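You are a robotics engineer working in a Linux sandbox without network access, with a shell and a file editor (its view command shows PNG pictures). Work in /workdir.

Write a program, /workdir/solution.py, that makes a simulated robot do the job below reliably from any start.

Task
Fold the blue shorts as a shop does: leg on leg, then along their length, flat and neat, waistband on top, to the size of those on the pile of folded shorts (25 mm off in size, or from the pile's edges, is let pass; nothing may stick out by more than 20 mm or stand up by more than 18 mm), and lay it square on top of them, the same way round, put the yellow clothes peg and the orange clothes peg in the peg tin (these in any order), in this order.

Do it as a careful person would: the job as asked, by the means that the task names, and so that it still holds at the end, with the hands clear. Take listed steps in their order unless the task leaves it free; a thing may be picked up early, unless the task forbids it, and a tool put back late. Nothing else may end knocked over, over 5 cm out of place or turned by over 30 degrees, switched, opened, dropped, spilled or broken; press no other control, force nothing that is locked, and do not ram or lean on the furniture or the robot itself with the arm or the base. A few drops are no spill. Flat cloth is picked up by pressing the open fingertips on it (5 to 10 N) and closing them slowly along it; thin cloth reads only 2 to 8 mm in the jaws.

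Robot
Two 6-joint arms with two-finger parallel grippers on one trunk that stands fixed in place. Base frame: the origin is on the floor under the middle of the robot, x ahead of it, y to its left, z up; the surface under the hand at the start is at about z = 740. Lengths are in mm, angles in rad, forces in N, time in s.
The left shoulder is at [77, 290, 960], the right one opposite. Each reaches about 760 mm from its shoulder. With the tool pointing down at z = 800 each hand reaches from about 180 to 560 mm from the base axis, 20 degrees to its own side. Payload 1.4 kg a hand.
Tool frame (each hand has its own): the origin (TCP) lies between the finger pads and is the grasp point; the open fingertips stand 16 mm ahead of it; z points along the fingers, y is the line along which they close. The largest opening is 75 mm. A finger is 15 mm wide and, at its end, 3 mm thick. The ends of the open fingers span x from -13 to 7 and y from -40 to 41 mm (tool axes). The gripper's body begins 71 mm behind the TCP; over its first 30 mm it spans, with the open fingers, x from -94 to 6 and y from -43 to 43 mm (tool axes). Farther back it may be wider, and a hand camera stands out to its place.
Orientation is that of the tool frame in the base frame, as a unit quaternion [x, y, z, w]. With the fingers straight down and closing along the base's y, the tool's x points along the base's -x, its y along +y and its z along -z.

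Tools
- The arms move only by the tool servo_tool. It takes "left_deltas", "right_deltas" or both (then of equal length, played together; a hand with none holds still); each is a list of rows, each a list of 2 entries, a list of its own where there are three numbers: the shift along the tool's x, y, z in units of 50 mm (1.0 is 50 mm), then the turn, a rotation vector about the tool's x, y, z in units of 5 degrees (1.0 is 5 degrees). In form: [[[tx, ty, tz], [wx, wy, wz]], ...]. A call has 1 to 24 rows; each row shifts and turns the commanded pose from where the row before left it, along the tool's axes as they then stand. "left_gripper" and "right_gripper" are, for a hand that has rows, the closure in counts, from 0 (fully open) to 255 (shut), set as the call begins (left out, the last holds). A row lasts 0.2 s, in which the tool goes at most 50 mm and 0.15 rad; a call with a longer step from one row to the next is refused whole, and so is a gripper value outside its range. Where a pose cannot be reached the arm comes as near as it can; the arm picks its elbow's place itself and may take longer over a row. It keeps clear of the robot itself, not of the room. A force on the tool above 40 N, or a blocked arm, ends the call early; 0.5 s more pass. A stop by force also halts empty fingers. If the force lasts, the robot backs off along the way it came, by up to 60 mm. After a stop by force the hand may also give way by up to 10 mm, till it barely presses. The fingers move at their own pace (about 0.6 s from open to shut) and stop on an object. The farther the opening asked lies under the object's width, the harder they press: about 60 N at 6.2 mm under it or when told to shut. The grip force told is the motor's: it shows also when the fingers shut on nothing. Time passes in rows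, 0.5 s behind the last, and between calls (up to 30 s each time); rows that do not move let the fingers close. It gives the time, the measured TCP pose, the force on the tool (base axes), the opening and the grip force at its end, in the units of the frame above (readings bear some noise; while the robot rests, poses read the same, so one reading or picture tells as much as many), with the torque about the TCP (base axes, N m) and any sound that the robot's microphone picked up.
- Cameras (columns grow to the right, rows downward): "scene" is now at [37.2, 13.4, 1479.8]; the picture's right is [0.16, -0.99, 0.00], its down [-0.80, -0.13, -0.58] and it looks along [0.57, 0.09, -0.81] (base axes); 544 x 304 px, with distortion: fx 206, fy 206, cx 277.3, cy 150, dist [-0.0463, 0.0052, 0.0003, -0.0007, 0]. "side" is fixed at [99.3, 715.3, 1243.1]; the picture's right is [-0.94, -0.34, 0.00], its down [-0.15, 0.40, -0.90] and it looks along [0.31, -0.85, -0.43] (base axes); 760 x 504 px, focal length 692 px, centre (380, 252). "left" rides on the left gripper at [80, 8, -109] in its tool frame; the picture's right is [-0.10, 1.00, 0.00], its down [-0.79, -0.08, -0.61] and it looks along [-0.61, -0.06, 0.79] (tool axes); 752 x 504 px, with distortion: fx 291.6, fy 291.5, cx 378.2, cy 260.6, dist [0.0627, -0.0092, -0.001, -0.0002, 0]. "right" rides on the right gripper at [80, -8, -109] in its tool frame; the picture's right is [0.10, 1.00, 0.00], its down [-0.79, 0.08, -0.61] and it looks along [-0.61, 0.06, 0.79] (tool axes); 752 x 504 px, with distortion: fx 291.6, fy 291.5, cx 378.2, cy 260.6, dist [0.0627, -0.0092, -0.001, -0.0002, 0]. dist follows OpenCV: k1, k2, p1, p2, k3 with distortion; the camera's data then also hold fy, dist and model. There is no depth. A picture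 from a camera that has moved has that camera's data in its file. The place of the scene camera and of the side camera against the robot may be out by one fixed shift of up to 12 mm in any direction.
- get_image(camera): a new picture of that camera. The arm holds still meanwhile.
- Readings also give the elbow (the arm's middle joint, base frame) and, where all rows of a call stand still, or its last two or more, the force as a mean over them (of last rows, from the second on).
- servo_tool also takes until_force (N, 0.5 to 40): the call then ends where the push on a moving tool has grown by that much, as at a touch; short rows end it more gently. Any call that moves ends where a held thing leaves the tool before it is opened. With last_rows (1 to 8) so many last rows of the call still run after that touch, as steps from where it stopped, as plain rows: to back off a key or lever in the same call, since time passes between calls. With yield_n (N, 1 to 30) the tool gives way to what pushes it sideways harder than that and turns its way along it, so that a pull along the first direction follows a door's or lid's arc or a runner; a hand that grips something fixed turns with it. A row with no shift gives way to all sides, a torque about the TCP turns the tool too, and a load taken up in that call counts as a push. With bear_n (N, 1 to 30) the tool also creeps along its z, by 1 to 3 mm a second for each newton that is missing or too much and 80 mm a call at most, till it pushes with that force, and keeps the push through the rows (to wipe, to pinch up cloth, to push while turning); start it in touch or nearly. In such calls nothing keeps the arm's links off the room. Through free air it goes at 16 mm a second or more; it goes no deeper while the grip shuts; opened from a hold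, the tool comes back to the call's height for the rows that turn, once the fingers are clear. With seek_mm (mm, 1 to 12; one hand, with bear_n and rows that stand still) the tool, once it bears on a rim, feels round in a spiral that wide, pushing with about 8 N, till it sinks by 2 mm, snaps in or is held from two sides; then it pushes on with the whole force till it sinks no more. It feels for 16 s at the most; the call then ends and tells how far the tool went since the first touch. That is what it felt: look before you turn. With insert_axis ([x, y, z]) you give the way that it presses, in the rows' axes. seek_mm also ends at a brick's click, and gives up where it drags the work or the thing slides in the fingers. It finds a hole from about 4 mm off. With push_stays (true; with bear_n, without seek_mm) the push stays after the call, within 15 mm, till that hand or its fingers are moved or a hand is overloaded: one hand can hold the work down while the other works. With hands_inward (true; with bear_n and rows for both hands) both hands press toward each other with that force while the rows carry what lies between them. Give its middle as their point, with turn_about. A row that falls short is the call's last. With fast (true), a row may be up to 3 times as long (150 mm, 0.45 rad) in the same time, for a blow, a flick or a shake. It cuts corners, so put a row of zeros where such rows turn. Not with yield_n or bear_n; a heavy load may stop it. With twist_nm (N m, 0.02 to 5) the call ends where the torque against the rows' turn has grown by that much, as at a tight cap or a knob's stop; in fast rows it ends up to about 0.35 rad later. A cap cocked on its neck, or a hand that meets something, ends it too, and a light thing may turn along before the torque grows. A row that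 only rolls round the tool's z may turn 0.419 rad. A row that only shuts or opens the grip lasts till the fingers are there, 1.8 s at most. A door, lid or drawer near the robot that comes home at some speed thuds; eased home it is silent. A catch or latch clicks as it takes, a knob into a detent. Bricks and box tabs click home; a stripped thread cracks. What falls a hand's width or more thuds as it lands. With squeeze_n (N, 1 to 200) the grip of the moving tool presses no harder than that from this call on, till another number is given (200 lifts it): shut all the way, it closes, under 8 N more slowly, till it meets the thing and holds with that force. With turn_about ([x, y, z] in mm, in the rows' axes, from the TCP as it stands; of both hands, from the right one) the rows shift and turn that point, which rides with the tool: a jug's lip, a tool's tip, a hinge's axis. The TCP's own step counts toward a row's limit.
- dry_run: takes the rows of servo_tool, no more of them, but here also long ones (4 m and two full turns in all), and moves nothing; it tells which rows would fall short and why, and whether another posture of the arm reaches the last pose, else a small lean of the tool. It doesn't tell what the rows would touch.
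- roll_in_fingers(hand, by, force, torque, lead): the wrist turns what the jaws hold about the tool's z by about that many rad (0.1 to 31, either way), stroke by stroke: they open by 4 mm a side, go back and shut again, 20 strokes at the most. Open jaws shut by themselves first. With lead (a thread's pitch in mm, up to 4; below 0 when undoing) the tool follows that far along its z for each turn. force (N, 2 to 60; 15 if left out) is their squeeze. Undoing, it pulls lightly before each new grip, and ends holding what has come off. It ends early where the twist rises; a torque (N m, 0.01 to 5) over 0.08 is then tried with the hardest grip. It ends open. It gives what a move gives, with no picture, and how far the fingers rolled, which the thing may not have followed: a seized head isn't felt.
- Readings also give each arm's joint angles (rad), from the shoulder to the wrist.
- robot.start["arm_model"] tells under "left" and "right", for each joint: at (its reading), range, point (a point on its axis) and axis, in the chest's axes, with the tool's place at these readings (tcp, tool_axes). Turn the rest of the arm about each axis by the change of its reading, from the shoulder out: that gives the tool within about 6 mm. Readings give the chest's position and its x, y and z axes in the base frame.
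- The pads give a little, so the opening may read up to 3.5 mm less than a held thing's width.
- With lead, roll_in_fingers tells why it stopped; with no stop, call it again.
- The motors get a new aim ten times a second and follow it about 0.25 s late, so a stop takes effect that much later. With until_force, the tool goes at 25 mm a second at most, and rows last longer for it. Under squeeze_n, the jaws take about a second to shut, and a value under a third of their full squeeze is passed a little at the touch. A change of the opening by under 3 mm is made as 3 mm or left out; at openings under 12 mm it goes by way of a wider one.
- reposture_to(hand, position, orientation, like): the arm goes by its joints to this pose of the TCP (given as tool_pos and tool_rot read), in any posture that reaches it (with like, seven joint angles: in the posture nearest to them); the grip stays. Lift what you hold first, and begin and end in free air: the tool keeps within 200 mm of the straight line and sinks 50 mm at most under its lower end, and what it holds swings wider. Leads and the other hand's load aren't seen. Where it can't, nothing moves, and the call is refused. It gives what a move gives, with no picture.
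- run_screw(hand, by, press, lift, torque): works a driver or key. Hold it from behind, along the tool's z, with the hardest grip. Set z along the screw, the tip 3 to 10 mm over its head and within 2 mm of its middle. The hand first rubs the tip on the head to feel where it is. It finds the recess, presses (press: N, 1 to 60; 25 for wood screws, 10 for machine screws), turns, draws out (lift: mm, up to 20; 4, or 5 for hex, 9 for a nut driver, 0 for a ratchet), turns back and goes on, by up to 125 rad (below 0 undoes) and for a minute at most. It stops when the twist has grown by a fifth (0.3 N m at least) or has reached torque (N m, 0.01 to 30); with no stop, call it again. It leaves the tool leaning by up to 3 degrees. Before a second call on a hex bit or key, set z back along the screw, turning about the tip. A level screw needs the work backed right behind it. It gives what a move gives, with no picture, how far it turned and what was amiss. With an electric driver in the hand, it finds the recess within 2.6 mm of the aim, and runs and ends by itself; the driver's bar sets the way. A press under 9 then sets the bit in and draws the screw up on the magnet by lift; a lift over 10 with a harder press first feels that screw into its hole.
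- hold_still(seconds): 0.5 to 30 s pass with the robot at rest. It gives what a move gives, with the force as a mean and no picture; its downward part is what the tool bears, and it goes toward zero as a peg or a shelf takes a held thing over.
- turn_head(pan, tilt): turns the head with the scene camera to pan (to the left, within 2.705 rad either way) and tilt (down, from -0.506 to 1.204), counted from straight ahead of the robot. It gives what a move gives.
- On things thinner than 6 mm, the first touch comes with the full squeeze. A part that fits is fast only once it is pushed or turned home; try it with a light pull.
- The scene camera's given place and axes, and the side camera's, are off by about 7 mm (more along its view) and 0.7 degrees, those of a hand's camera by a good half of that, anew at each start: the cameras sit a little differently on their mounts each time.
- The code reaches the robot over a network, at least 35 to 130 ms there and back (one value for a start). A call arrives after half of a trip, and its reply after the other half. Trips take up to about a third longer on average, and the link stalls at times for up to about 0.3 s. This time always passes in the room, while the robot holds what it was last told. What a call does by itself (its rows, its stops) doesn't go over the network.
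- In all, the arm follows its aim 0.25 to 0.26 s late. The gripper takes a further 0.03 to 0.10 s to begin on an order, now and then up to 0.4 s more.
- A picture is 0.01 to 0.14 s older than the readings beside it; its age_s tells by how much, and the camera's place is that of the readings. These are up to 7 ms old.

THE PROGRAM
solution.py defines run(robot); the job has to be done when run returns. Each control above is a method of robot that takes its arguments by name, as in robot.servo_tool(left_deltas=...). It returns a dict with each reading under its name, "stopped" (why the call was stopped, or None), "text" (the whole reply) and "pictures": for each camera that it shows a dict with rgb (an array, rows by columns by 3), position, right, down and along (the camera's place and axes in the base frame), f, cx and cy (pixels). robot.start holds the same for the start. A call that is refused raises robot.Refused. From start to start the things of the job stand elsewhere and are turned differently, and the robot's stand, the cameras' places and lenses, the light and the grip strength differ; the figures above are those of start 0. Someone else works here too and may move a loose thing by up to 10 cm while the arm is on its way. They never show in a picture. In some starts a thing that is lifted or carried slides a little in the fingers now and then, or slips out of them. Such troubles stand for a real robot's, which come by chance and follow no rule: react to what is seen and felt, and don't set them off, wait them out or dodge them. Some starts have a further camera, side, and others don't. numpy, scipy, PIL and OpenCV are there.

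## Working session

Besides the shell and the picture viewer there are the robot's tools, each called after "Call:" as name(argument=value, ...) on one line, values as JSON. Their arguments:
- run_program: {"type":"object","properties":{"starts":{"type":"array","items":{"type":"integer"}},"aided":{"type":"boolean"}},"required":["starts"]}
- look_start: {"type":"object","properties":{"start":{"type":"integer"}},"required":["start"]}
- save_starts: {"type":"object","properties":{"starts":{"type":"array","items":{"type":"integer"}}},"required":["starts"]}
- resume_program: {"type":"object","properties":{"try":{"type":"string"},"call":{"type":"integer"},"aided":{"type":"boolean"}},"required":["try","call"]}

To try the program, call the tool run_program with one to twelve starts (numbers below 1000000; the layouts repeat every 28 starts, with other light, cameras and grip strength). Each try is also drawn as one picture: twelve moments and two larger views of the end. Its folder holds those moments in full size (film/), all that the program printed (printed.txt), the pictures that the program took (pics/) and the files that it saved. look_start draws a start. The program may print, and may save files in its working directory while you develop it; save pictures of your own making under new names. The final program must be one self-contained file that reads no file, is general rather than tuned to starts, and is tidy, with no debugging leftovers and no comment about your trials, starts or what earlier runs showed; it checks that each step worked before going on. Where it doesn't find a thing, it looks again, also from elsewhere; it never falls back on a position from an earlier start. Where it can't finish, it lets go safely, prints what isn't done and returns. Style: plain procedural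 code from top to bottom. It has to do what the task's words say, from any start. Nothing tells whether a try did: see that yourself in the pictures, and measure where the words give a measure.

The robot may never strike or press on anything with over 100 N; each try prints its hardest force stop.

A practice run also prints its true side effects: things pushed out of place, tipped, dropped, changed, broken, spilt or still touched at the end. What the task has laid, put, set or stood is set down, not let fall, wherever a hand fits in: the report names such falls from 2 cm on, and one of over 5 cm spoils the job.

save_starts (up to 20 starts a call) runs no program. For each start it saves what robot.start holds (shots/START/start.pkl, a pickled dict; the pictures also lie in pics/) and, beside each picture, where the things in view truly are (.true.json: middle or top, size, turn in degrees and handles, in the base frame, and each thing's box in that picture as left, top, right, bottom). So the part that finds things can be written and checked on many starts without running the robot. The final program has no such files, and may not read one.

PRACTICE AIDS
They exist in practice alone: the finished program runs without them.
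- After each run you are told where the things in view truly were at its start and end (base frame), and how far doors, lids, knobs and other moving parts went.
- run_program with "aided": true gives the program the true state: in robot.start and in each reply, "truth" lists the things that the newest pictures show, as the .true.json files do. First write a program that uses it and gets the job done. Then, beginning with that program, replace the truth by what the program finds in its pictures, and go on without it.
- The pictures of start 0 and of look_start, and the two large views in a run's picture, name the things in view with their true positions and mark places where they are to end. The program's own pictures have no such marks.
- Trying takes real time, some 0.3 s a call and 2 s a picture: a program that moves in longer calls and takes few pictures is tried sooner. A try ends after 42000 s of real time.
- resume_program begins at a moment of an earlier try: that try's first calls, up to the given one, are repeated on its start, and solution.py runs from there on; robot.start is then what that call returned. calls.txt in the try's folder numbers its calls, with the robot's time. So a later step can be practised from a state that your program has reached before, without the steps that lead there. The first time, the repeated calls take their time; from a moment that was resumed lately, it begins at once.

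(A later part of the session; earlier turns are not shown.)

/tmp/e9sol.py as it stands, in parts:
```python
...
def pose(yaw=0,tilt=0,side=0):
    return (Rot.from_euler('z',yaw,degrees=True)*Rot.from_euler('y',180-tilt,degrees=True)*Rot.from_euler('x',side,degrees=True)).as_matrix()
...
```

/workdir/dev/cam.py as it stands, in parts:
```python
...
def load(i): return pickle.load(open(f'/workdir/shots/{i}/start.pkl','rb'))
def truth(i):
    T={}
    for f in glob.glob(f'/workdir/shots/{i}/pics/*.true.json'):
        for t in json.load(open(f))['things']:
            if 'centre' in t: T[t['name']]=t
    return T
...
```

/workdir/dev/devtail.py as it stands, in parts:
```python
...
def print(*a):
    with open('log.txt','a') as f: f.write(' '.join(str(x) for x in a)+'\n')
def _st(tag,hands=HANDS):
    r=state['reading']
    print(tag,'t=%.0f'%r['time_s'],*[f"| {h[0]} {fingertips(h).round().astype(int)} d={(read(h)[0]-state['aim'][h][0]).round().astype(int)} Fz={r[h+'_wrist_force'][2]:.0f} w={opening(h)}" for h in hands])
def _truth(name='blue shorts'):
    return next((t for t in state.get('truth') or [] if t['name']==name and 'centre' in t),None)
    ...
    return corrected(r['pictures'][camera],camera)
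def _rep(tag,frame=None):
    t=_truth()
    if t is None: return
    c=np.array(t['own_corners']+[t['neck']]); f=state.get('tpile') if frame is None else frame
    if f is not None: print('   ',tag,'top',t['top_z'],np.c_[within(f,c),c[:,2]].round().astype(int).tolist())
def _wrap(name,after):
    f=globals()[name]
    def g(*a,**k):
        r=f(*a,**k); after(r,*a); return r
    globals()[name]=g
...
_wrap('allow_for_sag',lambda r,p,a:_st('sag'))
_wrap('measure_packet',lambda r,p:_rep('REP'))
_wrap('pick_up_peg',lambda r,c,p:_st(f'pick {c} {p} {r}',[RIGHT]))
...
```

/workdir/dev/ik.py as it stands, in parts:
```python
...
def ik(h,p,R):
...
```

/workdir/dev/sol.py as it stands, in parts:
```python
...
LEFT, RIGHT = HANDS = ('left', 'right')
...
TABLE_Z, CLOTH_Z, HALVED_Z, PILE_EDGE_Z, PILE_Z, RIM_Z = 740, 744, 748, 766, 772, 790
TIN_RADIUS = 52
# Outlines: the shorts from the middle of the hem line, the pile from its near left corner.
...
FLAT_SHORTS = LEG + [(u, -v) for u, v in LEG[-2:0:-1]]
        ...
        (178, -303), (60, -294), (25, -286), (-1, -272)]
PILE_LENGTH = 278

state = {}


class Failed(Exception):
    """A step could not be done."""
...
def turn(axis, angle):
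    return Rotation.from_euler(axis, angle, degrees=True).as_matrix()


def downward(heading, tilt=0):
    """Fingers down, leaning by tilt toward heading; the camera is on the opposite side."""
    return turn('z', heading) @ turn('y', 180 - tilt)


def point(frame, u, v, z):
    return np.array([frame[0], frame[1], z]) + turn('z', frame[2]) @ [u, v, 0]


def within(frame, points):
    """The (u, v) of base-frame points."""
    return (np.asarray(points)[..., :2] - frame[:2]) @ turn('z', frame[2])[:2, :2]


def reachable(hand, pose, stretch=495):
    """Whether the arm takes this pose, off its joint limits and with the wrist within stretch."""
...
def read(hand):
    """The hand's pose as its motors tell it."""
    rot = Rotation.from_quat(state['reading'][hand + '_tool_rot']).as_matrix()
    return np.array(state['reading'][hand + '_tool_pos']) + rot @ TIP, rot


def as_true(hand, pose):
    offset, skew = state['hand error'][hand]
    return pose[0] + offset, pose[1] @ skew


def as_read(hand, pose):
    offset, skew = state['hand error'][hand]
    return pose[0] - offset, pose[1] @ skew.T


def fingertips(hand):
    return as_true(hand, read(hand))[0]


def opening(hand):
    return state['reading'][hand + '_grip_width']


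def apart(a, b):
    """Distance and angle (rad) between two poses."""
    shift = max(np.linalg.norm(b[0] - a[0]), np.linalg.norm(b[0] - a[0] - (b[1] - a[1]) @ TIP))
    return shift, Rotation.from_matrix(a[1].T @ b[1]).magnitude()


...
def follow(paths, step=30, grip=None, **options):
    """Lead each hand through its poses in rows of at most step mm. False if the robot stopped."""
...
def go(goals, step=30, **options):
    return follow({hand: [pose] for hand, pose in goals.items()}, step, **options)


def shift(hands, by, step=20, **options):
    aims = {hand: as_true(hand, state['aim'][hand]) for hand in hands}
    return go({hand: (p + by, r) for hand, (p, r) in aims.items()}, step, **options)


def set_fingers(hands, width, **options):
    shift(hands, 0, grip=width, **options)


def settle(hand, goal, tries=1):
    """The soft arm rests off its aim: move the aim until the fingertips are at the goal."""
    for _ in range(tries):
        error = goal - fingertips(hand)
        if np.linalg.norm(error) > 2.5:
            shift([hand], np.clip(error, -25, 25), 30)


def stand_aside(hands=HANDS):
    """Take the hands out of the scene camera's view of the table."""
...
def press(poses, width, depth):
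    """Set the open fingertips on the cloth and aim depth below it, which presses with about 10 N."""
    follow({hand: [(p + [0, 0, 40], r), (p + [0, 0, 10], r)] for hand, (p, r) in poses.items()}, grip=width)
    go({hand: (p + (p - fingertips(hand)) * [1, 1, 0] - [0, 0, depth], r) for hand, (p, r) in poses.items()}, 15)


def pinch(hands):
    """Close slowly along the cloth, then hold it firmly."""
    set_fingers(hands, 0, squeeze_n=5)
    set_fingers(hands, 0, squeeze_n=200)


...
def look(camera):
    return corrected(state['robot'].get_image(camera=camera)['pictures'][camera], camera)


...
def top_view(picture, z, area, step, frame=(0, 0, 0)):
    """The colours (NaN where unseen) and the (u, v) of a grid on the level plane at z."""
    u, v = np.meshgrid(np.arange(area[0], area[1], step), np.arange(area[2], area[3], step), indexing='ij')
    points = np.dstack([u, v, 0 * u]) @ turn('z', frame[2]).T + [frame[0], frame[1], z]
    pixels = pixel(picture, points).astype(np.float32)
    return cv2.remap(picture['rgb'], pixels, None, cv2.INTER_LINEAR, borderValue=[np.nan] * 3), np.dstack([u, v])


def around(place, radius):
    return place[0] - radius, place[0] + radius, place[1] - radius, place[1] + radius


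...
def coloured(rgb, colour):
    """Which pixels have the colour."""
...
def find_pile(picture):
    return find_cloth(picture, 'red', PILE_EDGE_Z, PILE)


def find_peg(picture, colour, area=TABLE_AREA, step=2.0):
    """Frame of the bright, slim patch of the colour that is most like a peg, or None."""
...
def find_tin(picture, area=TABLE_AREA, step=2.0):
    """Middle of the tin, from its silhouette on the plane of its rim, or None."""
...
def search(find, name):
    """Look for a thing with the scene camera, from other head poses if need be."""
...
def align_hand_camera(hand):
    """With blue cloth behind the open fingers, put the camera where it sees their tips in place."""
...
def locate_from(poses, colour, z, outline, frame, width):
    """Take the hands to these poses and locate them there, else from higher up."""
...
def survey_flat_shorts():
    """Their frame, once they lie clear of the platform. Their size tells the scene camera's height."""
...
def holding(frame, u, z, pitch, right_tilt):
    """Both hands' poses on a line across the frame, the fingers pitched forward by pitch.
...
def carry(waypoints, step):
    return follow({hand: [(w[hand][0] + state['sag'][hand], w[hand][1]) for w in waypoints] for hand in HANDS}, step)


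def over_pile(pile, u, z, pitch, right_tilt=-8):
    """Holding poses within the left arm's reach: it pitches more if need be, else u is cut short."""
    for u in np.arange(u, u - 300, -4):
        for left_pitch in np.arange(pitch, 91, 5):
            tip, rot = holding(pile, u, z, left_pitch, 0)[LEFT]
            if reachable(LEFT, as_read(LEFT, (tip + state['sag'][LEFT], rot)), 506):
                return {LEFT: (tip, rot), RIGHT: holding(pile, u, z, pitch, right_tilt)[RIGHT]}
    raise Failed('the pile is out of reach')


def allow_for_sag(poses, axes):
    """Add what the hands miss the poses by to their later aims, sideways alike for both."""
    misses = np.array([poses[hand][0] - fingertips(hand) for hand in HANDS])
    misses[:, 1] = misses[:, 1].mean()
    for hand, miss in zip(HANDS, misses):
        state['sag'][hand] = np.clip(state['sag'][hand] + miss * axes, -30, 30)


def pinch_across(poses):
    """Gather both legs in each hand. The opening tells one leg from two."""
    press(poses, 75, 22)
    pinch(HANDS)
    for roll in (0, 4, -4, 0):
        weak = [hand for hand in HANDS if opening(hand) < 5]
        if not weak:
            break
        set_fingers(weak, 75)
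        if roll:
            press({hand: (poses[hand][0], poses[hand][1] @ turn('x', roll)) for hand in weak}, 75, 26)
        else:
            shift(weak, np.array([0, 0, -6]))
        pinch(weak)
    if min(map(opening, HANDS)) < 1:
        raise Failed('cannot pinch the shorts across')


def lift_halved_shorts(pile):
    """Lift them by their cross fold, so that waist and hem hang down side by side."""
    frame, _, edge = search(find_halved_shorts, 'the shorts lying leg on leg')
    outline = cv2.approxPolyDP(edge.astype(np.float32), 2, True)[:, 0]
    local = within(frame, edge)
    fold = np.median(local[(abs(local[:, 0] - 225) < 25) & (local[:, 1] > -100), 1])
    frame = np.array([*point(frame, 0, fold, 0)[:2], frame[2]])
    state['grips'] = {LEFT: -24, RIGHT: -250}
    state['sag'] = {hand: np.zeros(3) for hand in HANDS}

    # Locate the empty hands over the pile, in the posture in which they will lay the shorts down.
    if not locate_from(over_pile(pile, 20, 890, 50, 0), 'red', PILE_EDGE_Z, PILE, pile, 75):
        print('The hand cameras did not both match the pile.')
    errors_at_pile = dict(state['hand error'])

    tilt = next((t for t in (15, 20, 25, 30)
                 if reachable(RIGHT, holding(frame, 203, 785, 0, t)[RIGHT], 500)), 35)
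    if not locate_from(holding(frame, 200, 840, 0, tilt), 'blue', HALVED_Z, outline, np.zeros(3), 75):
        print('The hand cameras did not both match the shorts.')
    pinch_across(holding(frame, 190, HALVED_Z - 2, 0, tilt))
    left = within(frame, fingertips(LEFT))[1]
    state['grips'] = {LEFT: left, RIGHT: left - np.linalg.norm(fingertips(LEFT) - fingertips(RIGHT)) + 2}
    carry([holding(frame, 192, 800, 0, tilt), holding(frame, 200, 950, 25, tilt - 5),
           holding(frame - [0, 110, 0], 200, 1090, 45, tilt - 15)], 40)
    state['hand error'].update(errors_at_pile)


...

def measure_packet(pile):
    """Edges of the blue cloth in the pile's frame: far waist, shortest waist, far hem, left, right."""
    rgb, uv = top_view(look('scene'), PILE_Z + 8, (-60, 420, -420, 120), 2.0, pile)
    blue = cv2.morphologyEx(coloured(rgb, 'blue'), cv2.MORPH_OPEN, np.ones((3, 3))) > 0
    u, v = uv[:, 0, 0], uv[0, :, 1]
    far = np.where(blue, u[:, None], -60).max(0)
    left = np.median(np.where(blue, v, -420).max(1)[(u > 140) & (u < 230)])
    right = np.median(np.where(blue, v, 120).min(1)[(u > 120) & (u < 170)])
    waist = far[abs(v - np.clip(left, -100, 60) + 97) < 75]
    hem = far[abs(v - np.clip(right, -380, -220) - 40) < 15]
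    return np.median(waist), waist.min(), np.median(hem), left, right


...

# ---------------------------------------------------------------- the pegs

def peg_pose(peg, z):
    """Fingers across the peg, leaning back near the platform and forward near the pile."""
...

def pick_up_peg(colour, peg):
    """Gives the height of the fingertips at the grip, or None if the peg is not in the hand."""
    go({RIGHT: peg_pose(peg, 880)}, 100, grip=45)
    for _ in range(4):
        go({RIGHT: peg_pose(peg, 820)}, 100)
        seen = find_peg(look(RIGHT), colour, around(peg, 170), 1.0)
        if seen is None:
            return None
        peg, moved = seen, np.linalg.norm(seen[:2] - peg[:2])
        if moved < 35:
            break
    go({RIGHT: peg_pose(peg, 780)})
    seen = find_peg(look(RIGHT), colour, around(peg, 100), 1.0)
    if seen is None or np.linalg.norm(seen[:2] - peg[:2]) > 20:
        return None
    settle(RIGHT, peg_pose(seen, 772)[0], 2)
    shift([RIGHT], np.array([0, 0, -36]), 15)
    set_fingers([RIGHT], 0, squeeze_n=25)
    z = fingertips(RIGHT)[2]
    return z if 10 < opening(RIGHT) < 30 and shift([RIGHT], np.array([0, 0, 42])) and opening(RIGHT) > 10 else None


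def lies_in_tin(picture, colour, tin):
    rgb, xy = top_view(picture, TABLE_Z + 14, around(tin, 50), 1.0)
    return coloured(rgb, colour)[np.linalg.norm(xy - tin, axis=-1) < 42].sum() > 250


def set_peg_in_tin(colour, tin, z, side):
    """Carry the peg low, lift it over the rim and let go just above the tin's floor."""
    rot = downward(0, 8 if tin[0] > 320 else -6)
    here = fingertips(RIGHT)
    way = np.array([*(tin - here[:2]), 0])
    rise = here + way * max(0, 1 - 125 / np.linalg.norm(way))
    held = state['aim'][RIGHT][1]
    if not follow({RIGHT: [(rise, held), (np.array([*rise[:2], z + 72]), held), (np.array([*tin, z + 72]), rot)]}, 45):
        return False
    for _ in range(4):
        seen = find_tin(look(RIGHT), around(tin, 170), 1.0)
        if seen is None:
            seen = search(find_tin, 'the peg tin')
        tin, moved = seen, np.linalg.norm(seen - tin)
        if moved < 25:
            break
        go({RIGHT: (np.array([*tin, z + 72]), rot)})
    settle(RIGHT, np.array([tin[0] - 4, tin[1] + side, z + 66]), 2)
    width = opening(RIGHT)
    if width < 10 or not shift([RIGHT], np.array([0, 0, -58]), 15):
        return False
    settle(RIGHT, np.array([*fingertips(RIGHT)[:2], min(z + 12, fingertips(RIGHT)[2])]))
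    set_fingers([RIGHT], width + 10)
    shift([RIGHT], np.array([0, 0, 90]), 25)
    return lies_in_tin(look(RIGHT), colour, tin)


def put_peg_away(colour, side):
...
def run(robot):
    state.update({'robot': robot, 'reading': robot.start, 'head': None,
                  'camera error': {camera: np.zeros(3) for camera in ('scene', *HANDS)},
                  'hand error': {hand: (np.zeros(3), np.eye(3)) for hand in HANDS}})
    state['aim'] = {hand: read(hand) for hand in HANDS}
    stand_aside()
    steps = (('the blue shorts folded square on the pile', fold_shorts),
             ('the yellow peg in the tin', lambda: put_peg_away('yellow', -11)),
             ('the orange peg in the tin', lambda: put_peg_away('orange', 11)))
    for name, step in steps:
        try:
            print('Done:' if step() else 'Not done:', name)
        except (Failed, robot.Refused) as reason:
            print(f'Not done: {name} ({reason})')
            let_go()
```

View /workdir/view/t.png

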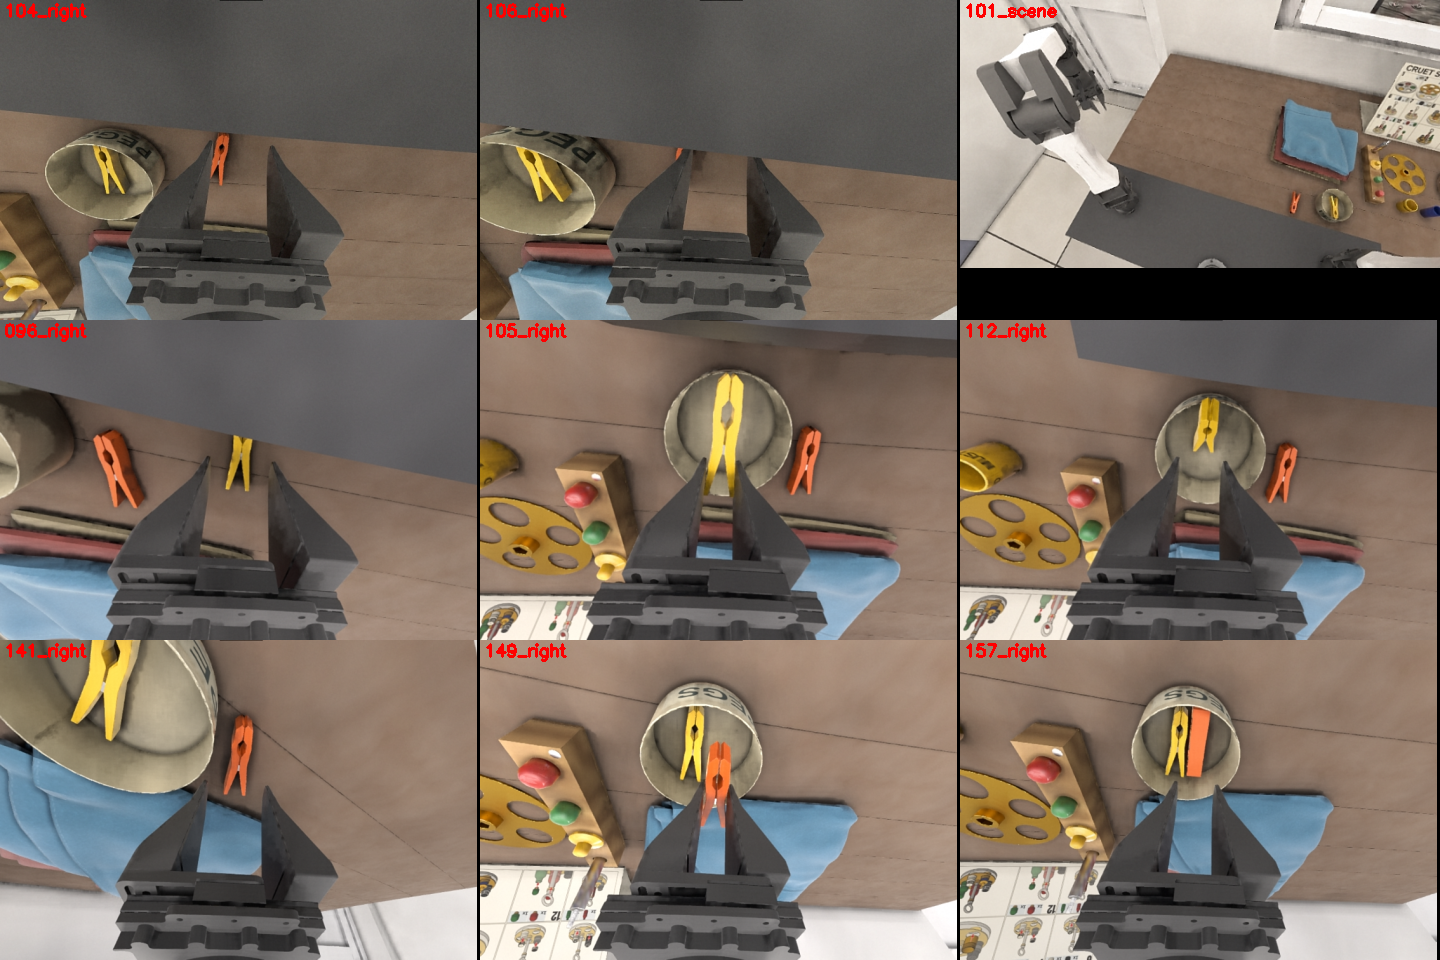

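```bash
cd /workdir/dev; cat ik.py | head -60; python3 - <<'E'
import cam,numpy as np
for i in range(28):
    T=cam.truth(i)
    g=lambda n:T.get(n)
    s=''
    for n in ('yellow clothes peg','orange clothes peg','peg tin','folded red shorts'):
        t=g(n); s+=' | %s %s'%(np.array(t['centre'][:2]).astype(int),int(t.get('yaw',0))) if t else ' | -'
    print(i,s)
print(cam.truth(0)['yellow clothes peg'],cam.truth(0)['peg tin'])
E
```

```text
import numpy as np
from scipy.spatial.transform import Rotation as Rot
BASE={'left':np.array([60.,300.,960.]),'right':np.array([60.,-300.,960.])}
LO=np.array([-2.583,-1.536,0.035,-1.536,0.035,-2.059]); HI=np.array([3.019,2.059,3.054,1.536,3.107,2.059])
def pose(yaw=0,tilt=0,side=0):
    "yaw: heading of the tool's -x (deg); tilt: fingers lean toward that heading; side: lean about the tool's x"
    return (Rot.from_euler('z',yaw,degrees=True)*Rot.from_euler('y',180-tilt,degrees=True)*Rot.from_euler('x',side,degrees=True)).as_matrix()
def ik(h,p,R):
    w=np.asarray(p)-166.3*R[:,2]-44.1*R[:,0]-BASE[h]
    az=np.arctan2(w[1],w[0]); e=np.array([np.cos(az),np.sin(az),0]); n=np.array([-e[1],e[0],0])
    ur,uz,un=R[:,2]@e,R[2,2],R[:,2]@n
    pitch=np.arctan2(ur,uz)
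    if pitch<-np.pi/2: pitch+=2*np.pi
    r=w@e-20-74*np.sin(pitch); z=w[2]-74*np.cos(pitch)
    d=np.hypot(r,z); L1,L2=264,252.2
    c=(d*d-L1*L1-L2*L2)/(2*L1*L2)
    if abs(c)>1: return None,d
    b=np.arccos(c)
    q1=np.arctan2(r,z)-np.arctan2(L2*np.sin(b),L1+L2*np.cos(b))
    q3=b+np.arctan2(60,245); q4=pitch-q1-q3
    q5=np.pi/2+np.arcsin(np.clip(un,-1,1))
    x5=np.cos(pitch)*e-np.sin(pitch)*np.array([0,0,1.]); y5=np.cross(R[:,2],x5)
    q6=np.arctan2(R[:,0]@y5,R[:,0]@x5)
    return np.array([az,q1,q3,q4,q5,q6]),d
def ok(h,p,R,dmax=510,m=0.05):
    q,d=ik(h,p,R)
    return q is not None and d<=dmax and (q[1:]>LO[1:]+m).all() and (q[1:]<HI[1:]-m).all()
if __name__=='__main__':
    from cam import load
    s=load(0)
    np.set_printoptions(precision=3,suppress=True)
    for h in BASE: print(ik(h,s[h+'_tool_pos'],Rot.from_quat(s[h+'_tool_rot']).as_matrix()),s[h+'_joint angles'])
    for z in (755,790,850,950,1050):
      print(z,[(t,min([r for r in range(50,900,5) if ok('left',[60+r,300,z],pose(0,t))],default=0),max([r for r in range(50,900,5) if ok('left',[60+r,300,z],pose(0,t))],default=0)) for t in (-20,0,15,30,40,45,60,90)])
    for z in (755,790,850,950,1050):
      print('side',z,[(t,max([r for r in range(50,900,5) if ok('left',[60+r,300,z],pose(90,0,-t)) or ok('left',[60+r,300,z],pose(90,0,t))],default=0)) for t in (0,15,30,40,45,60,75,90)])
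0  | [325 -98] -11 | [ 333 -160] 8 | [ 324 -249] -90 | [ 547 -245] -89
1  | [370 -46] -35 | [ 353 -119] -5 | [ 327 -240] -105 | [ 599 -162] -91
2  | [286 -30] -8 | [ 262 -114] -134 | [ 351 -243] -67 | [ 589 -171] -85
3  | [ 245 -189] 70 | [ 386 -197] 7 | [ 403 -329] -86 | [ 640 -256] -87
4  | [ 272 -158] 1 | [ 240 -222] -7 | [ 261 -343] -100 | [ 507 -280] -92
5  | [318 -84] 16 | [ 300 -142] 10 | [ 367 -267] -98 | [ 618 -214] -84
6  | [ 296 -163] 95 | [ 389 -164] 31 | [ 358 -329] -77 | [ 622 -274] -87
7  | [ 345 -135] -162 | [ 349 -202] -13 | [ 363 -318] -57 | [ 614 -254] -85
8  | [ 211 -161] 6 | [ 258 -270] 8 | [ 229 -360] -89 | [ 482 -279] -91
9  | [ 256 -135] -13 | [ 363 -168] 34 | [ 344 -357] -104 | [ 614 -248] -88
10  | [ 377 -183] 7 | [ 320 -256] 3 | [ 443 -288] -108 | [ 683 -305] -87
11  | [ 382 -192] -15 | [ 402 -269] 25 | [ 405 -388] -102 | [ 659 -338] -93
12  | [ 371 -149] 10 | [ 354 -221] -1 | [ 377 -335] -98 | [ 598 -293] -87
13  | [308 -74] -1 | [ 308 -130] 4 | [ 340 -263] -88 | [ 565 -228] -86
14  | [344 -61] 2 | [ 351 -130] 9 | [ 363 -247] -93 | -
15  | [ 283 -146] 12 | [ 248 -207] -1 | [ 262 -349] -106 | [ 509 -272] -90
16  | [ 346 -133] -8 | [ 451 -217] 26 | [ 423 -335] -122 | -
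17  | [ 293 -154] 13 | [ 361 -244] -18 | [ 338 -357] -105 | [ 622 -278] -87
18  | [ 399 -128] 13 | [ 285 -215] -9 | [ 381 -323] -57 | [ 621 -246] -87
19  | [347 -91] -3 | [ 337 -153] -22 | [ 404 -246] -89 | [ 630 -233] -92
20  | [321 -96] 6 | [ 406 -152] -1 | [ 335 -281] -58 | [ 662 -234] -95
21  | [ 351 -143] 14 | [ 392 -205] -17 | [ 353 -331] -83 | [ 611 -267] -88
22  | [ 304 -153] 7 | [ 344 -215] 18 | [ 329 -354] -87 | [ 550 -271] -88
23  | [313 -75] -7 | [ 245 -159] -74 | [ 247 -277] -85 | [ 519 -234] -87
24  | [353  -9] 8 | [ 346 -113] -15 | [ 398 -229] -83 | -
25  | [426 -88] -3 | [291 -36] 1 | [ 365 -240] -115 | [ 630 -174] -86
26  | [ 354 -192] 18 | [ 316 -262] -164 | [ 383 -371] -91 | [ 614 -321] -91
27  | [ 326 -130] -4 | [ 331 -222] -4 | [ 334 -337] -116 | [ 571 -278] -90
{'name': 'yellow clothes peg', 'centre': [325.0, -98.0, 748.0], 'size': [76.0, 23.0, 17.0], 'yaw': -11.0, 'tilt': 0, 'foot_top_z': [740.0, 757.0], 'box': [161, 113, 204, 185]} {'name': 'peg tin', 'centre': [324.0, -249.0, 765.0], 'size': [104.0, 104.0, 50.0], 'yaw': -90.0, 'tilt': 0, 'foot_top_z': [740.0, 790.0], 'box': [-27, 103, 108, 215]}
```

```bash
cd /workdir/dev; python3 - <<'E'
import ik,numpy as np,json,sol as S
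from scipy.spatial.transform import Rotation as R
np.set_printoptions(precision=2,suppress=True)
print(ik.LO,ik.HI)
for x,y,h in ((240,-227,-7.5),(219,-167,7.7),(260,-277,7),(276,-162,0),(234,-370,0),(266,-352,0)):
    for z in (880,820,745):
        Rr=S.downward(h,-6); print(x,y,z,ik.ik('right',np.array([x,y,z])-Rr@S.TIP,Rr))
# measured poses
for f in ('015_start32/pics/104','015_start32/pics/106','015_start32/pics/076','015_start36/pics/094','015_start36/pics/096','015_start36/pics/105'):
    d=json.load(open(f'/workdir/runs/{f}_right.json')); A=np.array([d['right'],d['down'],d['along']]).T
    C=np.array([[0.10,1.0,0],[-0.79,0.08,-0.61],[-0.61,0.06,0.79]]).T
    Rr=R.from_matrix(A@np.linalg.inv(C)).as_matrix(); p=np.array(d['position'])-Rr@[80,-8,-109]
    print(f,p+Rr@S.TIP,Rr[:,2],Rr[:,0],ik.ik('right',p,Rr))
print(d.keys())
E
grep -n -i 'clear\|reach\|touch' /workdir/runs/015_start32/printed.txt | head
```

```text
[-2.58 -1.54  0.04 -1.54  0.04 -2.06] [3.02 2.06 3.05 1.54 3.11 2.06]
240 -227 880 (array([0.26, 0.02, 2.18, 1.04, 1.61, 0.39]), np.float64(291.40016018782165))
240 -227 820 (array([0.26, 0.14, 2.32, 0.78, 1.61, 0.39]), np.float64(261.36435003073535))
240 -227 745 (array([0.26, 0.39, 2.41, 0.44, 1.61, 0.39]), np.float64(240.17266935241506))
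219 -167 880 (array([0.57, 0.06, 2.14, 1.04, 1.61, 0.43]), np.float64(301.0000916722035))
219 -167 820 (array([0.57, 0.18, 2.27, 0.78, 1.61, 0.43]), np.float64(272.0235784190272))
219 -167 745 (array([0.57, 0.42, 2.36, 0.46, 1.61, 0.43]), np.float64(251.72711862732393))
260 -277 880 (array([ 0.12,  0.07,  2.13,  1.05,  1.57, -0.01]), np.float64(302.8289159509443))
260 -277 820 (array([ 0.12,  0.19,  2.26,  0.79,  1.57, -0.01]), np.float64(274.0614623616211))
260 -277 745 (array([ 0.12,  0.42,  2.35,  0.47,  1.57, -0.01]), np.float64(253.94901293664833))
276 -162 880 (array([0.46, 0.24, 1.93, 1.07, 1.62, 0.46]), np.float64(342.225005047552))
276 -162 820 (array([0.46, 0.34, 2.06, 0.83, 1.62, 0.46]), np.float64(317.0374955244015))
276 -162 745 (array([0.46, 0.54, 2.14, 0.55, 1.62, 0.46]), np.float64(299.8020979398239))
234 -370 880 (array([-0.29,  0.  ,  2.2 ,  1.04,  1.54, -0.29]), np.float64(288.4653111324295))
234 -370 820 (array([-0.29,  0.13,  2.34,  0.78,  1.54, -0.29]), np.float64(258.094338545618))
234 -370 745 (array([-0.29,  0.38,  2.43,  0.43,  1.54, -0.29]), np.float64(236.61836872380252))
266 -352 880 (array([-0.19,  0.1 ,  2.09,  1.05,  1.55, -0.19]), np.float64(310.8040559945224))
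266 -352 820 (array([-0.19,  0.22,  2.22,  0.8 ,  1.55, -0.19]), np.float64(282.8458123267434))
266 -352 745 (array([-0.19,  0.45,  2.31,  0.49,  1.55, -0.19]), np.float64(263.4008237666251))
015_start32/pics/104 [ 184.59 -202.74  840.42] [-0.16  0.06 -0.98] [-0.99 -0.02  0.16] (array([ 0.41, -0.02,  2.42,  0.87,  1.7 ,  0.39]), np.float64(239.6285344218177))
015_start32/pics/106 [ 190.21 -187.85  801.85] [-0.13  0.07 -0.99] [-0.99 -0.08  0.13] (array([0.48, 0.1 , 2.47, 0.65, 1.7 , 0.4 ]), np.float64(226.80676151403526))
015_start32/pics/076 [ 266.08 -160.14  833.05] [-0.13 -0.02 -0.99] [-0.99 -0.01  0.13] (array([0.48, 0.32, 2.04, 0.91, 1.62, 0.47]), np.float64(320.8314837507575))
015_start36/pics/094 [ 209.94 -169.79  825.26] [-0.13 -0.03 -0.99] [-0.98 -0.14  0.13] (array([0.58, 0.17, 2.28, 0.82, 1.62, 0.43]), np.float64(271.2755787547628))
015_start36/pics/096 [ 206.71 -158.42  785.11] [-0.1  -0.01 -0.99] [-0.99 -0.08  0.1 ] (array([0.61, 0.26, 2.36, 0.61, 1.62, 0.53]), np.float64(252.76781123534104))
015_start36/pics/105 [ 235.39 -363.81  814.94] [-0.09  0.01 -1.  ] [-1.    0.03  0.09] (array([-0.28,  0.13,  2.35,  0.75,  1.56, -0.25]), np.float64(254.06877324225508))
dict_keys(['position', 'right', 'down', 'along', 'f', 'cx', 'cy', 'fy', 'dist', 'model', 'age_s'])
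```

```bash
cd /workdir/dev; cp sol.py sol_015.py; python3 - <<'E'
import re
s=open('sol.py').read()
def rep(a,b,n=1):
    global s
    assert s.count(a)==n,(s.count(a),a)
    s=s.replace(a,b)
def between(a,b,new):
    global s
    i=s.index(a); j=s.index(b,i)
    s=s[:i]+new+s[j:]
rep("""PILE_LENGTH = 278
""","""PILE_LENGTH = 278
# Swings that lay the hanging shorts out: (u from the farthest hold, height over the pile), 0.2 s apart.
LOW_SWING = ((-120, 313), (-60, 313), (0, 313), (0, 248), (0, 188), (-15, 153), (-35, 128))
LONG_SWING = ((-56, 361), (-129, 337), (-258, 356), (-165, 352), (-53, 359), (-5, 238), (-11, 104), (-45, 72))
""")
between("def pinch_across(poses):","def lift_halved_shorts(pile):",'''def pinch_across(poses, hands):
    """Gather both legs in each of the hands. The opening tells one leg from two."""
    press({hand: poses[hand] for hand in hands}, 75, 22)
    pinch(hands)
    for roll in (0, 4, -4):
        weak = [hand for hand in hands if opening(hand) < 5.5]
        if not weak:
            break
        set_fingers(weak, 75)
        if roll:
            press({hand: (poses[hand][0], poses[hand][1] @ turn('x', roll)) for hand in weak}, 75, 26)
        else:
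            shift(weak, np.array([0, 0, -6]))
        pinch(weak)
    if min(map(opening, HANDS)) < 1:
        raise Failed('cannot pinch the shorts across')


''')
between("    pinch_across(holding(frame, 190, HALVED_Z - 2, 0, tilt))","def measure_packet(pile):",'''    spots, weak = holding(frame, 190, HALVED_Z - 2, 0, tilt), HANDS
    for attempts_left in (2, 1, 0):
        pinch_across(spots, weak)
        left = within(frame, fingertips(LEFT))[1]
        state['grips'] = {LEFT: left, RIGHT: left - np.linalg.norm(fingertips(LEFT) - fingertips(RIGHT)) + 2}
        carry([holding(frame, 192, 800, 0, tilt), holding(frame, 196, 880, 12, tilt - 2)], 40)
        weak = [hand for hand in HANDS if opening(hand) < 4.3]
        if not weak or not attempts_left:
            break
        carry([holding(frame, 190, 760, 0, tilt)], 30)
        set_fingers(weak, 75)
    carry([holding(frame, 200, 950, 25, tilt - 5), holding(frame - [0, 110, 0], 200, 1090, 45, tilt - 15)], 40)
    state['hand error'].update(errors_at_pile)
    state['grips'] = {hand: v + 7 for hand, v in state['grips'].items()}


def lay_out(pile):
    """Swing the hanging ends out over the pile's far edge, then draw the fold back to its near edge."""
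    reach = within(pile, over_pile(pile, 220, 962, 85)[LEFT][0])[0]
    far, swing = (reach, LOW_SWING) if reach > 215 else (min(reach, 150), LONG_SWING)
    ready, *path = [over_pile(pile, far + u, PILE_Z + height, np.interp(height, [70, 200, 300], [70, 85, 90]))
                    for u, height in swing]
    carry([ready], 40)
    carry([ready] * 3, 40)
    allow_for_sag(ready, [0, 1, 1])
    carry([ready] * 5, 40)
    carry(path, 149)
    near = over_pile(pile, 22, PILE_Z + 30, 50)
    carry([over_pile(pile, min(far - 50, 85), PILE_Z + 60, 55), near], 20)
    allow_for_sag(near, [1, 1, 1])


''')
between("def measure_packet(pile):","# ---------------------------------------------------------------- the pegs",'''def blue_over_pile(pile):
    """Where the scene camera sees blue at the packet's height, and that grid's u and v."""
    rgb, uv = top_view(look('scene'), PILE_Z + 16, (-80, 420, -420, 120), 2.0, pile)
    return cv2.morphologyEx(coloured(rgb, 'blue'), cv2.MORPH_OPEN, np.ones((3, 3))) > 0, uv[:, 0, 0], uv[0, :, 1]


def measure_waistband(blue, u, v):
    """The u of its edge (median and least) and the v of its left and right ends."""
    band = (u > 235) & (u < 260)
    left = np.median(np.where(blue, v, -420).max(1)[band])
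    right = np.median(np.where(blue, v, 120).min(1)[band])
    edge = np.where(blue, u[:, None], -80).max(0)[abs(v - np.clip(left, -60, 60) + 95) < 70]
    return np.median(edge), edge.min(), left, right


def fold_onto_pile():
    pile = search(find_pile, 'the pile of folded shorts')[0]
    lift_halved_shorts(pile)
    seen = find_pile(look('scene'))
    if seen is not None and np.linalg.norm(seen[0][:2] - pile[:2]) > 15:
        pile = seen[0]
    for attempts_left in (2, 1, 0):
        if min(map(opening, HANDS)) < 1:
            raise Failed('the shorts slipped out of the fingers')
        lay_out(pile)
        waist, shortest, left, right = measure_waistband(*blue_over_pile(pile))
        print(f'Laid out: waistband at {waist:.0f} (least {shortest:.0f}), from {left:.0f} to {right:.0f}.')
        if (waist > 265 and shortest > 250) or not attempts_left:
            break
        state['sag'] = {hand: sag * [0, 1, 0] for hand, sag in state['sag'].items()}
        carry([over_pile(pile, 40, 900, 70), over_pile(pile, 40, 1080, 85)], 35)
    down = over_pile(pile, 12, PILE_Z + 11, 48, 5)
    carry([down], 15)
    allow_for_sag(down, [1, 1, 1])
    carry([down], 15)
    set_fingers(HANDS, 22)
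    shift(HANDS, turn('z', pile[2]) @ [-45, 0, 55], 15)
    shift(HANDS, np.array([-30, 0, 90]), 45)
    stand_aside()
    waist, shortest, left, right = measure_waistband(*blue_over_pile(pile))
    print(f'On the pile: waistband at {waist:.0f} (least {shortest:.0f}), from {left:.0f} to {right:.0f}.')
    return max(abs(waist - PILE_LENGTH), PILE_LENGTH - shortest, abs(left)) < 25


''')
# pegs
between("def pick_up_peg(colour, peg):","def lies_in_tin(",'''def peg_view(peg, z):
    """As for the grip, but far enough ahead for the hand camera to see past the platform."""
    tip, rot = peg_pose(peg, z)
    return np.maximum(tip, [255, -np.inf, 0]), rot


def pick_up_peg(colour, peg):
    """Gives the height of the fingertips at the grip, or None if the peg is not in the hand."""
    go({RIGHT: peg_view(peg, 880)}, 100, grip=45)
    for _ in range(4):
        go({RIGHT: peg_view(peg, 820)}, 100)
        seen = find_peg(look(RIGHT), colour, around(peg, 170), 1.0)
        if seen is None:
            return None
        peg, moved = seen, np.linalg.norm(seen[:2] - peg[:2])
        if moved < 35:
            break
    go({RIGHT: peg_view(peg, 780)})
    seen = find_peg(look(RIGHT), colour, around(peg, 100), 1.0)
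    if seen is None or np.linalg.norm(seen[:2] - peg[:2]) > 20:
        return None
    settle(RIGHT, peg_pose(seen, 772)[0], 3)
    shift([RIGHT], np.array([0, 0, -36]), 15)
    set_fingers([RIGHT], 0, squeeze_n=25)
    z = fingertips(RIGHT)[2]
    return z if 10 < opening(RIGHT) < 30 and shift([RIGHT], np.array([0, 0, 42])) and opening(RIGHT) > 10 else None


def held_peg_middle(picture, colour, height):
    """How far along x the held peg's middle lies from the fingertips, from the end that the camera sees."""
    tip = fingertips(RIGHT)
    rgb, uv = top_view(picture, tip[2] + height, (-80, 20, -20, 20), 1.0, (*tip[:2], 0))
    along = uv[coloured(rgb, colour) > 0][:, 0]
    return np.clip(np.percentile(along, 1) + PEG_LENGTH / 2, -30, 30) if len(along) > 100 else 4


''')
rep("TIN_RADIUS = 52","TIN_RADIUS, PEG_LENGTH = 52, 76")
rep("""        seen = find_tin(look(RIGHT), around(tin, 170), 1.0)
""","""        picture = look(RIGHT)
        seen, middle = find_tin(picture, around(tin, 170), 1.0), held_peg_middle(picture, colour, 11)
""")
between("    settle(RIGHT, np.array([tin[0] - 4, tin[1] + side, z + 66]), 2)","    shift([RIGHT], np.array([0, 0, 90]), 25)",'''    settle(RIGHT, np.array([tin[0] - middle, tin[1] + side / 2, z + 66]), 2)
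    width = opening(RIGHT)
    if width < 10 or not shift([RIGHT], np.array([0, 0, -36]), 15):
        return False
    settle(RIGHT, np.array([tin[0] - middle, tin[1] + side, z + 13]), 2)
    set_fingers([RIGHT], width + 9)
''')
rep("put_peg_away('yellow', -11)","put_peg_away('yellow', -14)")
rep("put_peg_away('orange', 11)","put_peg_away('orange', 14)")
open('sol.py','w').write(s)
E
cat m2.py | head -70
```

```text
"""motion smoke test of sol.py with perception stubbed from the truth"""
import sys,os,numpy as np,cam,mock,clr
np.set_printoptions(precision=0,suppress=True,linewidth=200)
def go(i,path='/workdir/dev/sol.py'):
    S=mock.module(path); T=cam.truth(i); r=mock.Mock(i)
    c=np.array(T['blue shorts']['own_corners'])[:2,:2].mean(0); fl=np.array([max(c[0],215),c[1],0.])
    p=T.get('folded red shorts') or {14:dict(centre=[610,-185],yaw=-88),16:dict(centre=[660,-275],yaw=-88),24:dict(centre=[630,-130],yaw=-88)}[i]; pile=np.array([*S.point((*p['centre'][:2],p['yaw']+90),-139,158,0)[:2],p['yaw']+90])
    peg={k:np.array([*T[k+' clothes peg']['centre'][:2],T[k+' clothes peg']['yaw']]) for k in ('yellow','orange')}
    tin=np.array(T['peg tin']['centre'][:2])
    ol=np.array(S.LEG_ON_LEG,float); e=np.vstack([np.linspace(a,b,30) for a,b in zip(ol,np.roll(ol,-1,0))])+fl[:2]
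    S.look=lambda c:(r.get_image(camera=c),None)[1]
    S.find_flat_shorts=lambda p:(fl,1,None); S.find_halved_shorts=lambda p:(fl,1,e); S.find_pile=lambda p:(pile,1,None)
    S.find_peg=lambda p,c,*a:peg[c]; S.find_tin=lambda p,*a:tin; S.hem_in_view=lambda f:True
    S.align_hand_camera=lambda h:S.look(h); S.locate_hand=lambda h,*a:(S.look(h),True)[1]
    n=[0]
    def mp(p):
        n[0]+=1; return (260 if n[0]==1 else 285,270,200,0,-308)
    S.measure_packet=mp
    S.lies_in_tin=lambda *a:False if sys._getframe(1).f_code.co_name=='put_peg_away' else True
    pp=S.pick_up_peg
    def pick(*a):
        r.held=lambda h:20.; return pp(*a)
    S.pick_up_peg=pick
    out=[]; S.print=lambda *a:out.append(' '.join(map(str,a)))
    S.state['tpile']=pile; S.run(r); [print(o) for o in out if 'Traceback' in o or os.environ.get('V')]
    print(i,'t',round(r.t),'calls',r.n,'pics',r.np,clr.clearance(r.trace,i),[o for o in out if 'Not' in o]); 
    for w in r.warn: print('     ',w)
    return r
if __name__=='__main__':
    for i in map(int,sys.argv[1:]): go(i)
```

```bash
cd /workdir/dev; python3 - <<'E'
s=open('m2.py').read()
s=s.replace("""n[0]+=1; return (260 if n[0]==1 else 285,270,200,0,-308)
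    S.measure_packet=mp""","""n[0]+=1; return (260 if n[0]==1 else 285,270,0,-190)
    S.measure_waistband=mp; S.blue_over_pile=lambda p:(S.look('scene'),); S.held_peg_middle=lambda *a:4""")
open('m2.py','w').write(s)
s=open('devtail.py').read()
s=s.replace("_wrap('measure_packet',lambda r,p:_rep('REP'))","_wrap('blue_over_pile',lambda r,p:_rep('REP',full=True))\n_wrap('held_peg_middle',lambda r,*a:print('  held middle %.0f'%r))")
s=s.replace("def _rep(tag,frame=None):","def _rep(tag,frame=None,full=False):")
s=s.replace("""np.c_[within(f,c),c[:,2]].round().astype(int).tolist())
""","""np.c_[within(f,c),c[:,2]].round().astype(int).tolist())
    if f is not None and full:
        c=np.array(t['corners']+[t['centre']]); print('        box',np.c_[within(f,c),c[:,2]].round().astype(int).tolist(),t.get('lies_open'),{k:v for k,v in t.items() if k not in ('name','centre','corners','top_z','own_corners','neck','box','lies_open')})
""")
s=s.replace("""    return r
_run=run""","""    elif max(apart(state['aim'][h],read(h))[0] for h in a[0])>42: print('   ??',[np.round(apart(state['aim'][h],read(h)),2).tolist() for h in HANDS],x[:900].replace('\\n',' / '))
    return r
_wrap('set_fingers',lambda r,h,w:_st('release',h) if w==22 else None)
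_run=run""")
open('devtail.py','w').write(s)
E
cat > e12.py <<'E'


# ---- experiment
VARIANT={272:0,211:1,283:2,313:3,245:0,377:1,382:2,346:3,256:0,296:1,286:2,354:3,325:0}
def variant():
    t=next((t for t in state['robot'].start.get('truth') or [] if t['name']=='yellow clothes peg' and 'centre' in t),None)
    return 0 if t is None else VARIANT.get(round(t['centre'][0]),0)
def pinch_hem(frame, rot):
    small=variant()==3
    for u in ((13,) if small else ())+(20, 25, 16, 31):
        press({LEFT: (point(frame, u, 290 if u==13 else 280, CLOTH_Z), rot @ turn('x', -2))}, 27 if u==13 else 40, 17)
        pinch([LEFT])
        if opening(LEFT) > 0.7:
            return u + 16 - 4*(u==13)
        set_fingers([LEFT], 40)
        shift([LEFT], np.array([0, 0, 45]), 45)
    raise Failed('cannot pinch the hem')
def fold_leg_on_leg():
    frame = survey_flat_shorts()
    heading = frame[2]
    tilt = next((t for t in (0, 10, 15, 20, 25)
                 if reachable(LEFT, (point(frame, 45, -300, 790), downward(heading - 90, t)), 500)), 30)
    go({LEFT: (point(frame, 70, 170, 820), downward(heading))}, 100, grip=40)
    set_fingers([LEFT], 40)
    align_hand_camera(LEFT)
    errors = []
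    for v, rot in ((-295, downward(heading - 90, tilt)), (285, downward(heading + 90, tilt))):
        go({LEFT: (point(frame, 50, 0, 850), downward(heading))}, 100)
        if not locate_from({LEFT: (point(frame, 35, v, 805), rot)}, 'blue', CLOTH_Z, FLAT_SHORTS, frame, 40):
            raise Failed('the hand camera does not see the hem where it should be')
        errors.append(state['hand error'][LEFT])
    state['camera error']['scene'][:2] -= (errors[0][0] + errors[1][0])[:2] / 2
    u = pinch_hem(frame, downward(heading + 90, tilt))
    end = point(frame, u, -within(frame, fingertips(LEFT))[1] - 6, CLOTH_Z + 12)
    state['hand error'][LEFT] = errors[0]
    start = as_true(LEFT, state['aim'][LEFT])[0]
    arc = []
    for s in np.linspace(0, 1, 25)[1:]:
        tip = start + (end - start) * s + turn('z', heading) @ [80 * np.sin(np.pi * s) ** 0.8, 0, 0]
        tip[2] = CLOTH_Z + np.interp(s, [0, 0.04, 0.1, 0.17, 0.25, 0.42, 0.93, 1], [0, 36, 59, 69, 69, 56, 51, 23])
        arc.append((tip, downward(heading + 90 - 180 * min(1, 2 * s) ** 0.8, tilt * abs(2 * s - 1))))
    follow({LEFT: arc}, 149)
    V=variant(); print('EAR',V)
    t=_truth(); c=np.array(t['own_corners'])[:2,:2].mean(0); F=np.array([*c,0])
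    if V==1: go({LEFT:(arc[-1][0]-[4,0,0],turn('y',-38)@arc[-1][1])}); end=end-[6,0,0]
    settle(LEFT, end, 2); _st('down',[LEFT]); look('left'); _rep('held',F)
    set_fingers([LEFT], 30)
    if V==1: shift([LEFT],np.array([-50,-8,8]),15)
    if V==2: shift([LEFT],np.array([0,0,12]),15); shift([LEFT],np.array([-70,-10,0]),15)
    _st('swept',[LEFT])
    shift([LEFT], np.array([0, 0, 50])); look('left'); _rep('ear',F)
    go({LEFT: (np.array([330, 200, 950.0]), downward(-40, 10))}, 100)
    stand_aside()
E
python3 m2.py 0 3 4 6 8 9 10 11 15 16 23 2 26 2>&1 | cut -c1-250; cat sol.py devtail.py e12.py > ../solution.py; cat m3.py | head -20
```

```text
0 t 100 calls 106 pics 29 {'post': (104, 53, 'c'), 'stand': (65, 56, 'c')} []
3 t 101 calls 106 pics 29 {'post': (80, 54, 'c'), 'stand': (55, 56, 'c')} []
4 t 101 calls 106 pics 29 {'post': (112, 53, 'c'), 'stand': (72, 59, 'c')} []
      call 59 right row 4 p=[ 322. -358.  847.] d=84 q=[-0. -0.  3. -0.  2. -2.]
6 t 103 calls 106 pics 29 {'post': (96, 46, 'c'), 'stand': (50, 56, 'c')} []
8 t 101 calls 107 pics 29 {'post': (96, 46, 'c'), 'stand': (55, 56, 'c')} []
      call 49 right row 1 p=[ 363. -358.  874.] d=84 q=[ 0.  0.  3. -1.  1. -1.]
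      call 59 right row 0 p=[ 334. -361.  803.] d=79 q=[-0.  0.  3. -1.  2. -2.]
9 t 102 calls 106 pics 29 {'post': (85, 47, 'c'), 'stand': (61, 59, 'c')} []
10 t 100 calls 107 pics 29 {'post': (95, 54, 'c'), 'stand': (56, 60, 'c')} []
11 t 100 calls 107 pics 29 {'post': (119, 54, 'c'), 'stand': (51, 57, 'c')} []
15 t 100 calls 106 pics 29 {'post': (111, 53, 'c'), 'stand': (67, 59, 'c')} []
16 t 100 calls 106 pics 29 {'post': (98, 53, 'c'), 'stand': (48, 59, 'c')} []
23 t 102 calls 106 pics 29 {'post': (92, 53, 'c'), 'stand': (49, 59, 'c')} []
2 t 102 calls 106 pics 29 {'post': (85, 54, 'c'), 'stand': (45, 56, 'c')} []
26 t 100 calls 107 pics 29 {'post': (145, 47, 'c'), 'stand': (68, 57, 'c')} []
import sys,os,m2
os.makedirs('/tmp/mock',exist_ok=True); os.chdir('/tmp/mock')
for i in map(int,sys.argv[1:]): m2.go(i,'/workdir/solution.py')
```

```bash
cd /workdir/dev; python3 - <<'E'
s=open('sol.py').read()
i=s.index("def over_pile("); j=s.index("def allow_for_sag")
s=s[:i]+'''def over_pile(pile, u, z, pitch, right_tilt=-8):
    """Holding poses within reach: the left hand may pitch more and the right less, else u is cut short."""
    def reaches(hand, pose):
        return reachable(hand, as_read(hand, (pose[0] + state['sag'][hand], pose[1])), 506)

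    for u in np.arange(u, u - 300, -4):
        lefts = [holding(pile, u, z, p, right_tilt)[LEFT] for p in np.arange(pitch, 91, 5)]
        left = next((pose for pose in lefts if reaches(LEFT, pose)), None)
        if left:
            rights = [holding(pile, u, z, p, right_tilt)[RIGHT] for p in np.arange(pitch, 25, -5)]
            return {LEFT: left, RIGHT: next((pose for pose in rights if reaches(RIGHT, pose)), rights[0])}
    raise Failed('the pile is out of reach')


'''+s[j:]
open('sol.py','w').write(s)
E
python3 m2.py 4 8 15 23 11 2>&1 | cut -c1-250; cat sol.py devtail.py e12.py > ../solution.py; python3 -m py_compile ../solution.py
```

```text
4 t 101 calls 106 pics 29 {'post': (112, 53, 'c'), 'stand': (72, 59, 'c')} []
      call 59 right row 4 p=[ 322. -358.  847.] d=84 q=[-0. -0.  3. -0.  2. -2.]
8 t 101 calls 107 pics 29 {'post': (96, 46, 'c'), 'stand': (60, 56, 'c')} []
15 t 100 calls 106 pics 29 {'post': (111, 53, 'c'), 'stand': (67, 59, 'c')} []
23 t 102 calls 106 pics 29 {'post': (92, 53, 'c'), 'stand': (49, 59, 'c')} []
11 t 100 calls 107 pics 29 {'post': (119, 54, 'c'), 'stand': (51, 57, 'c')} []
```

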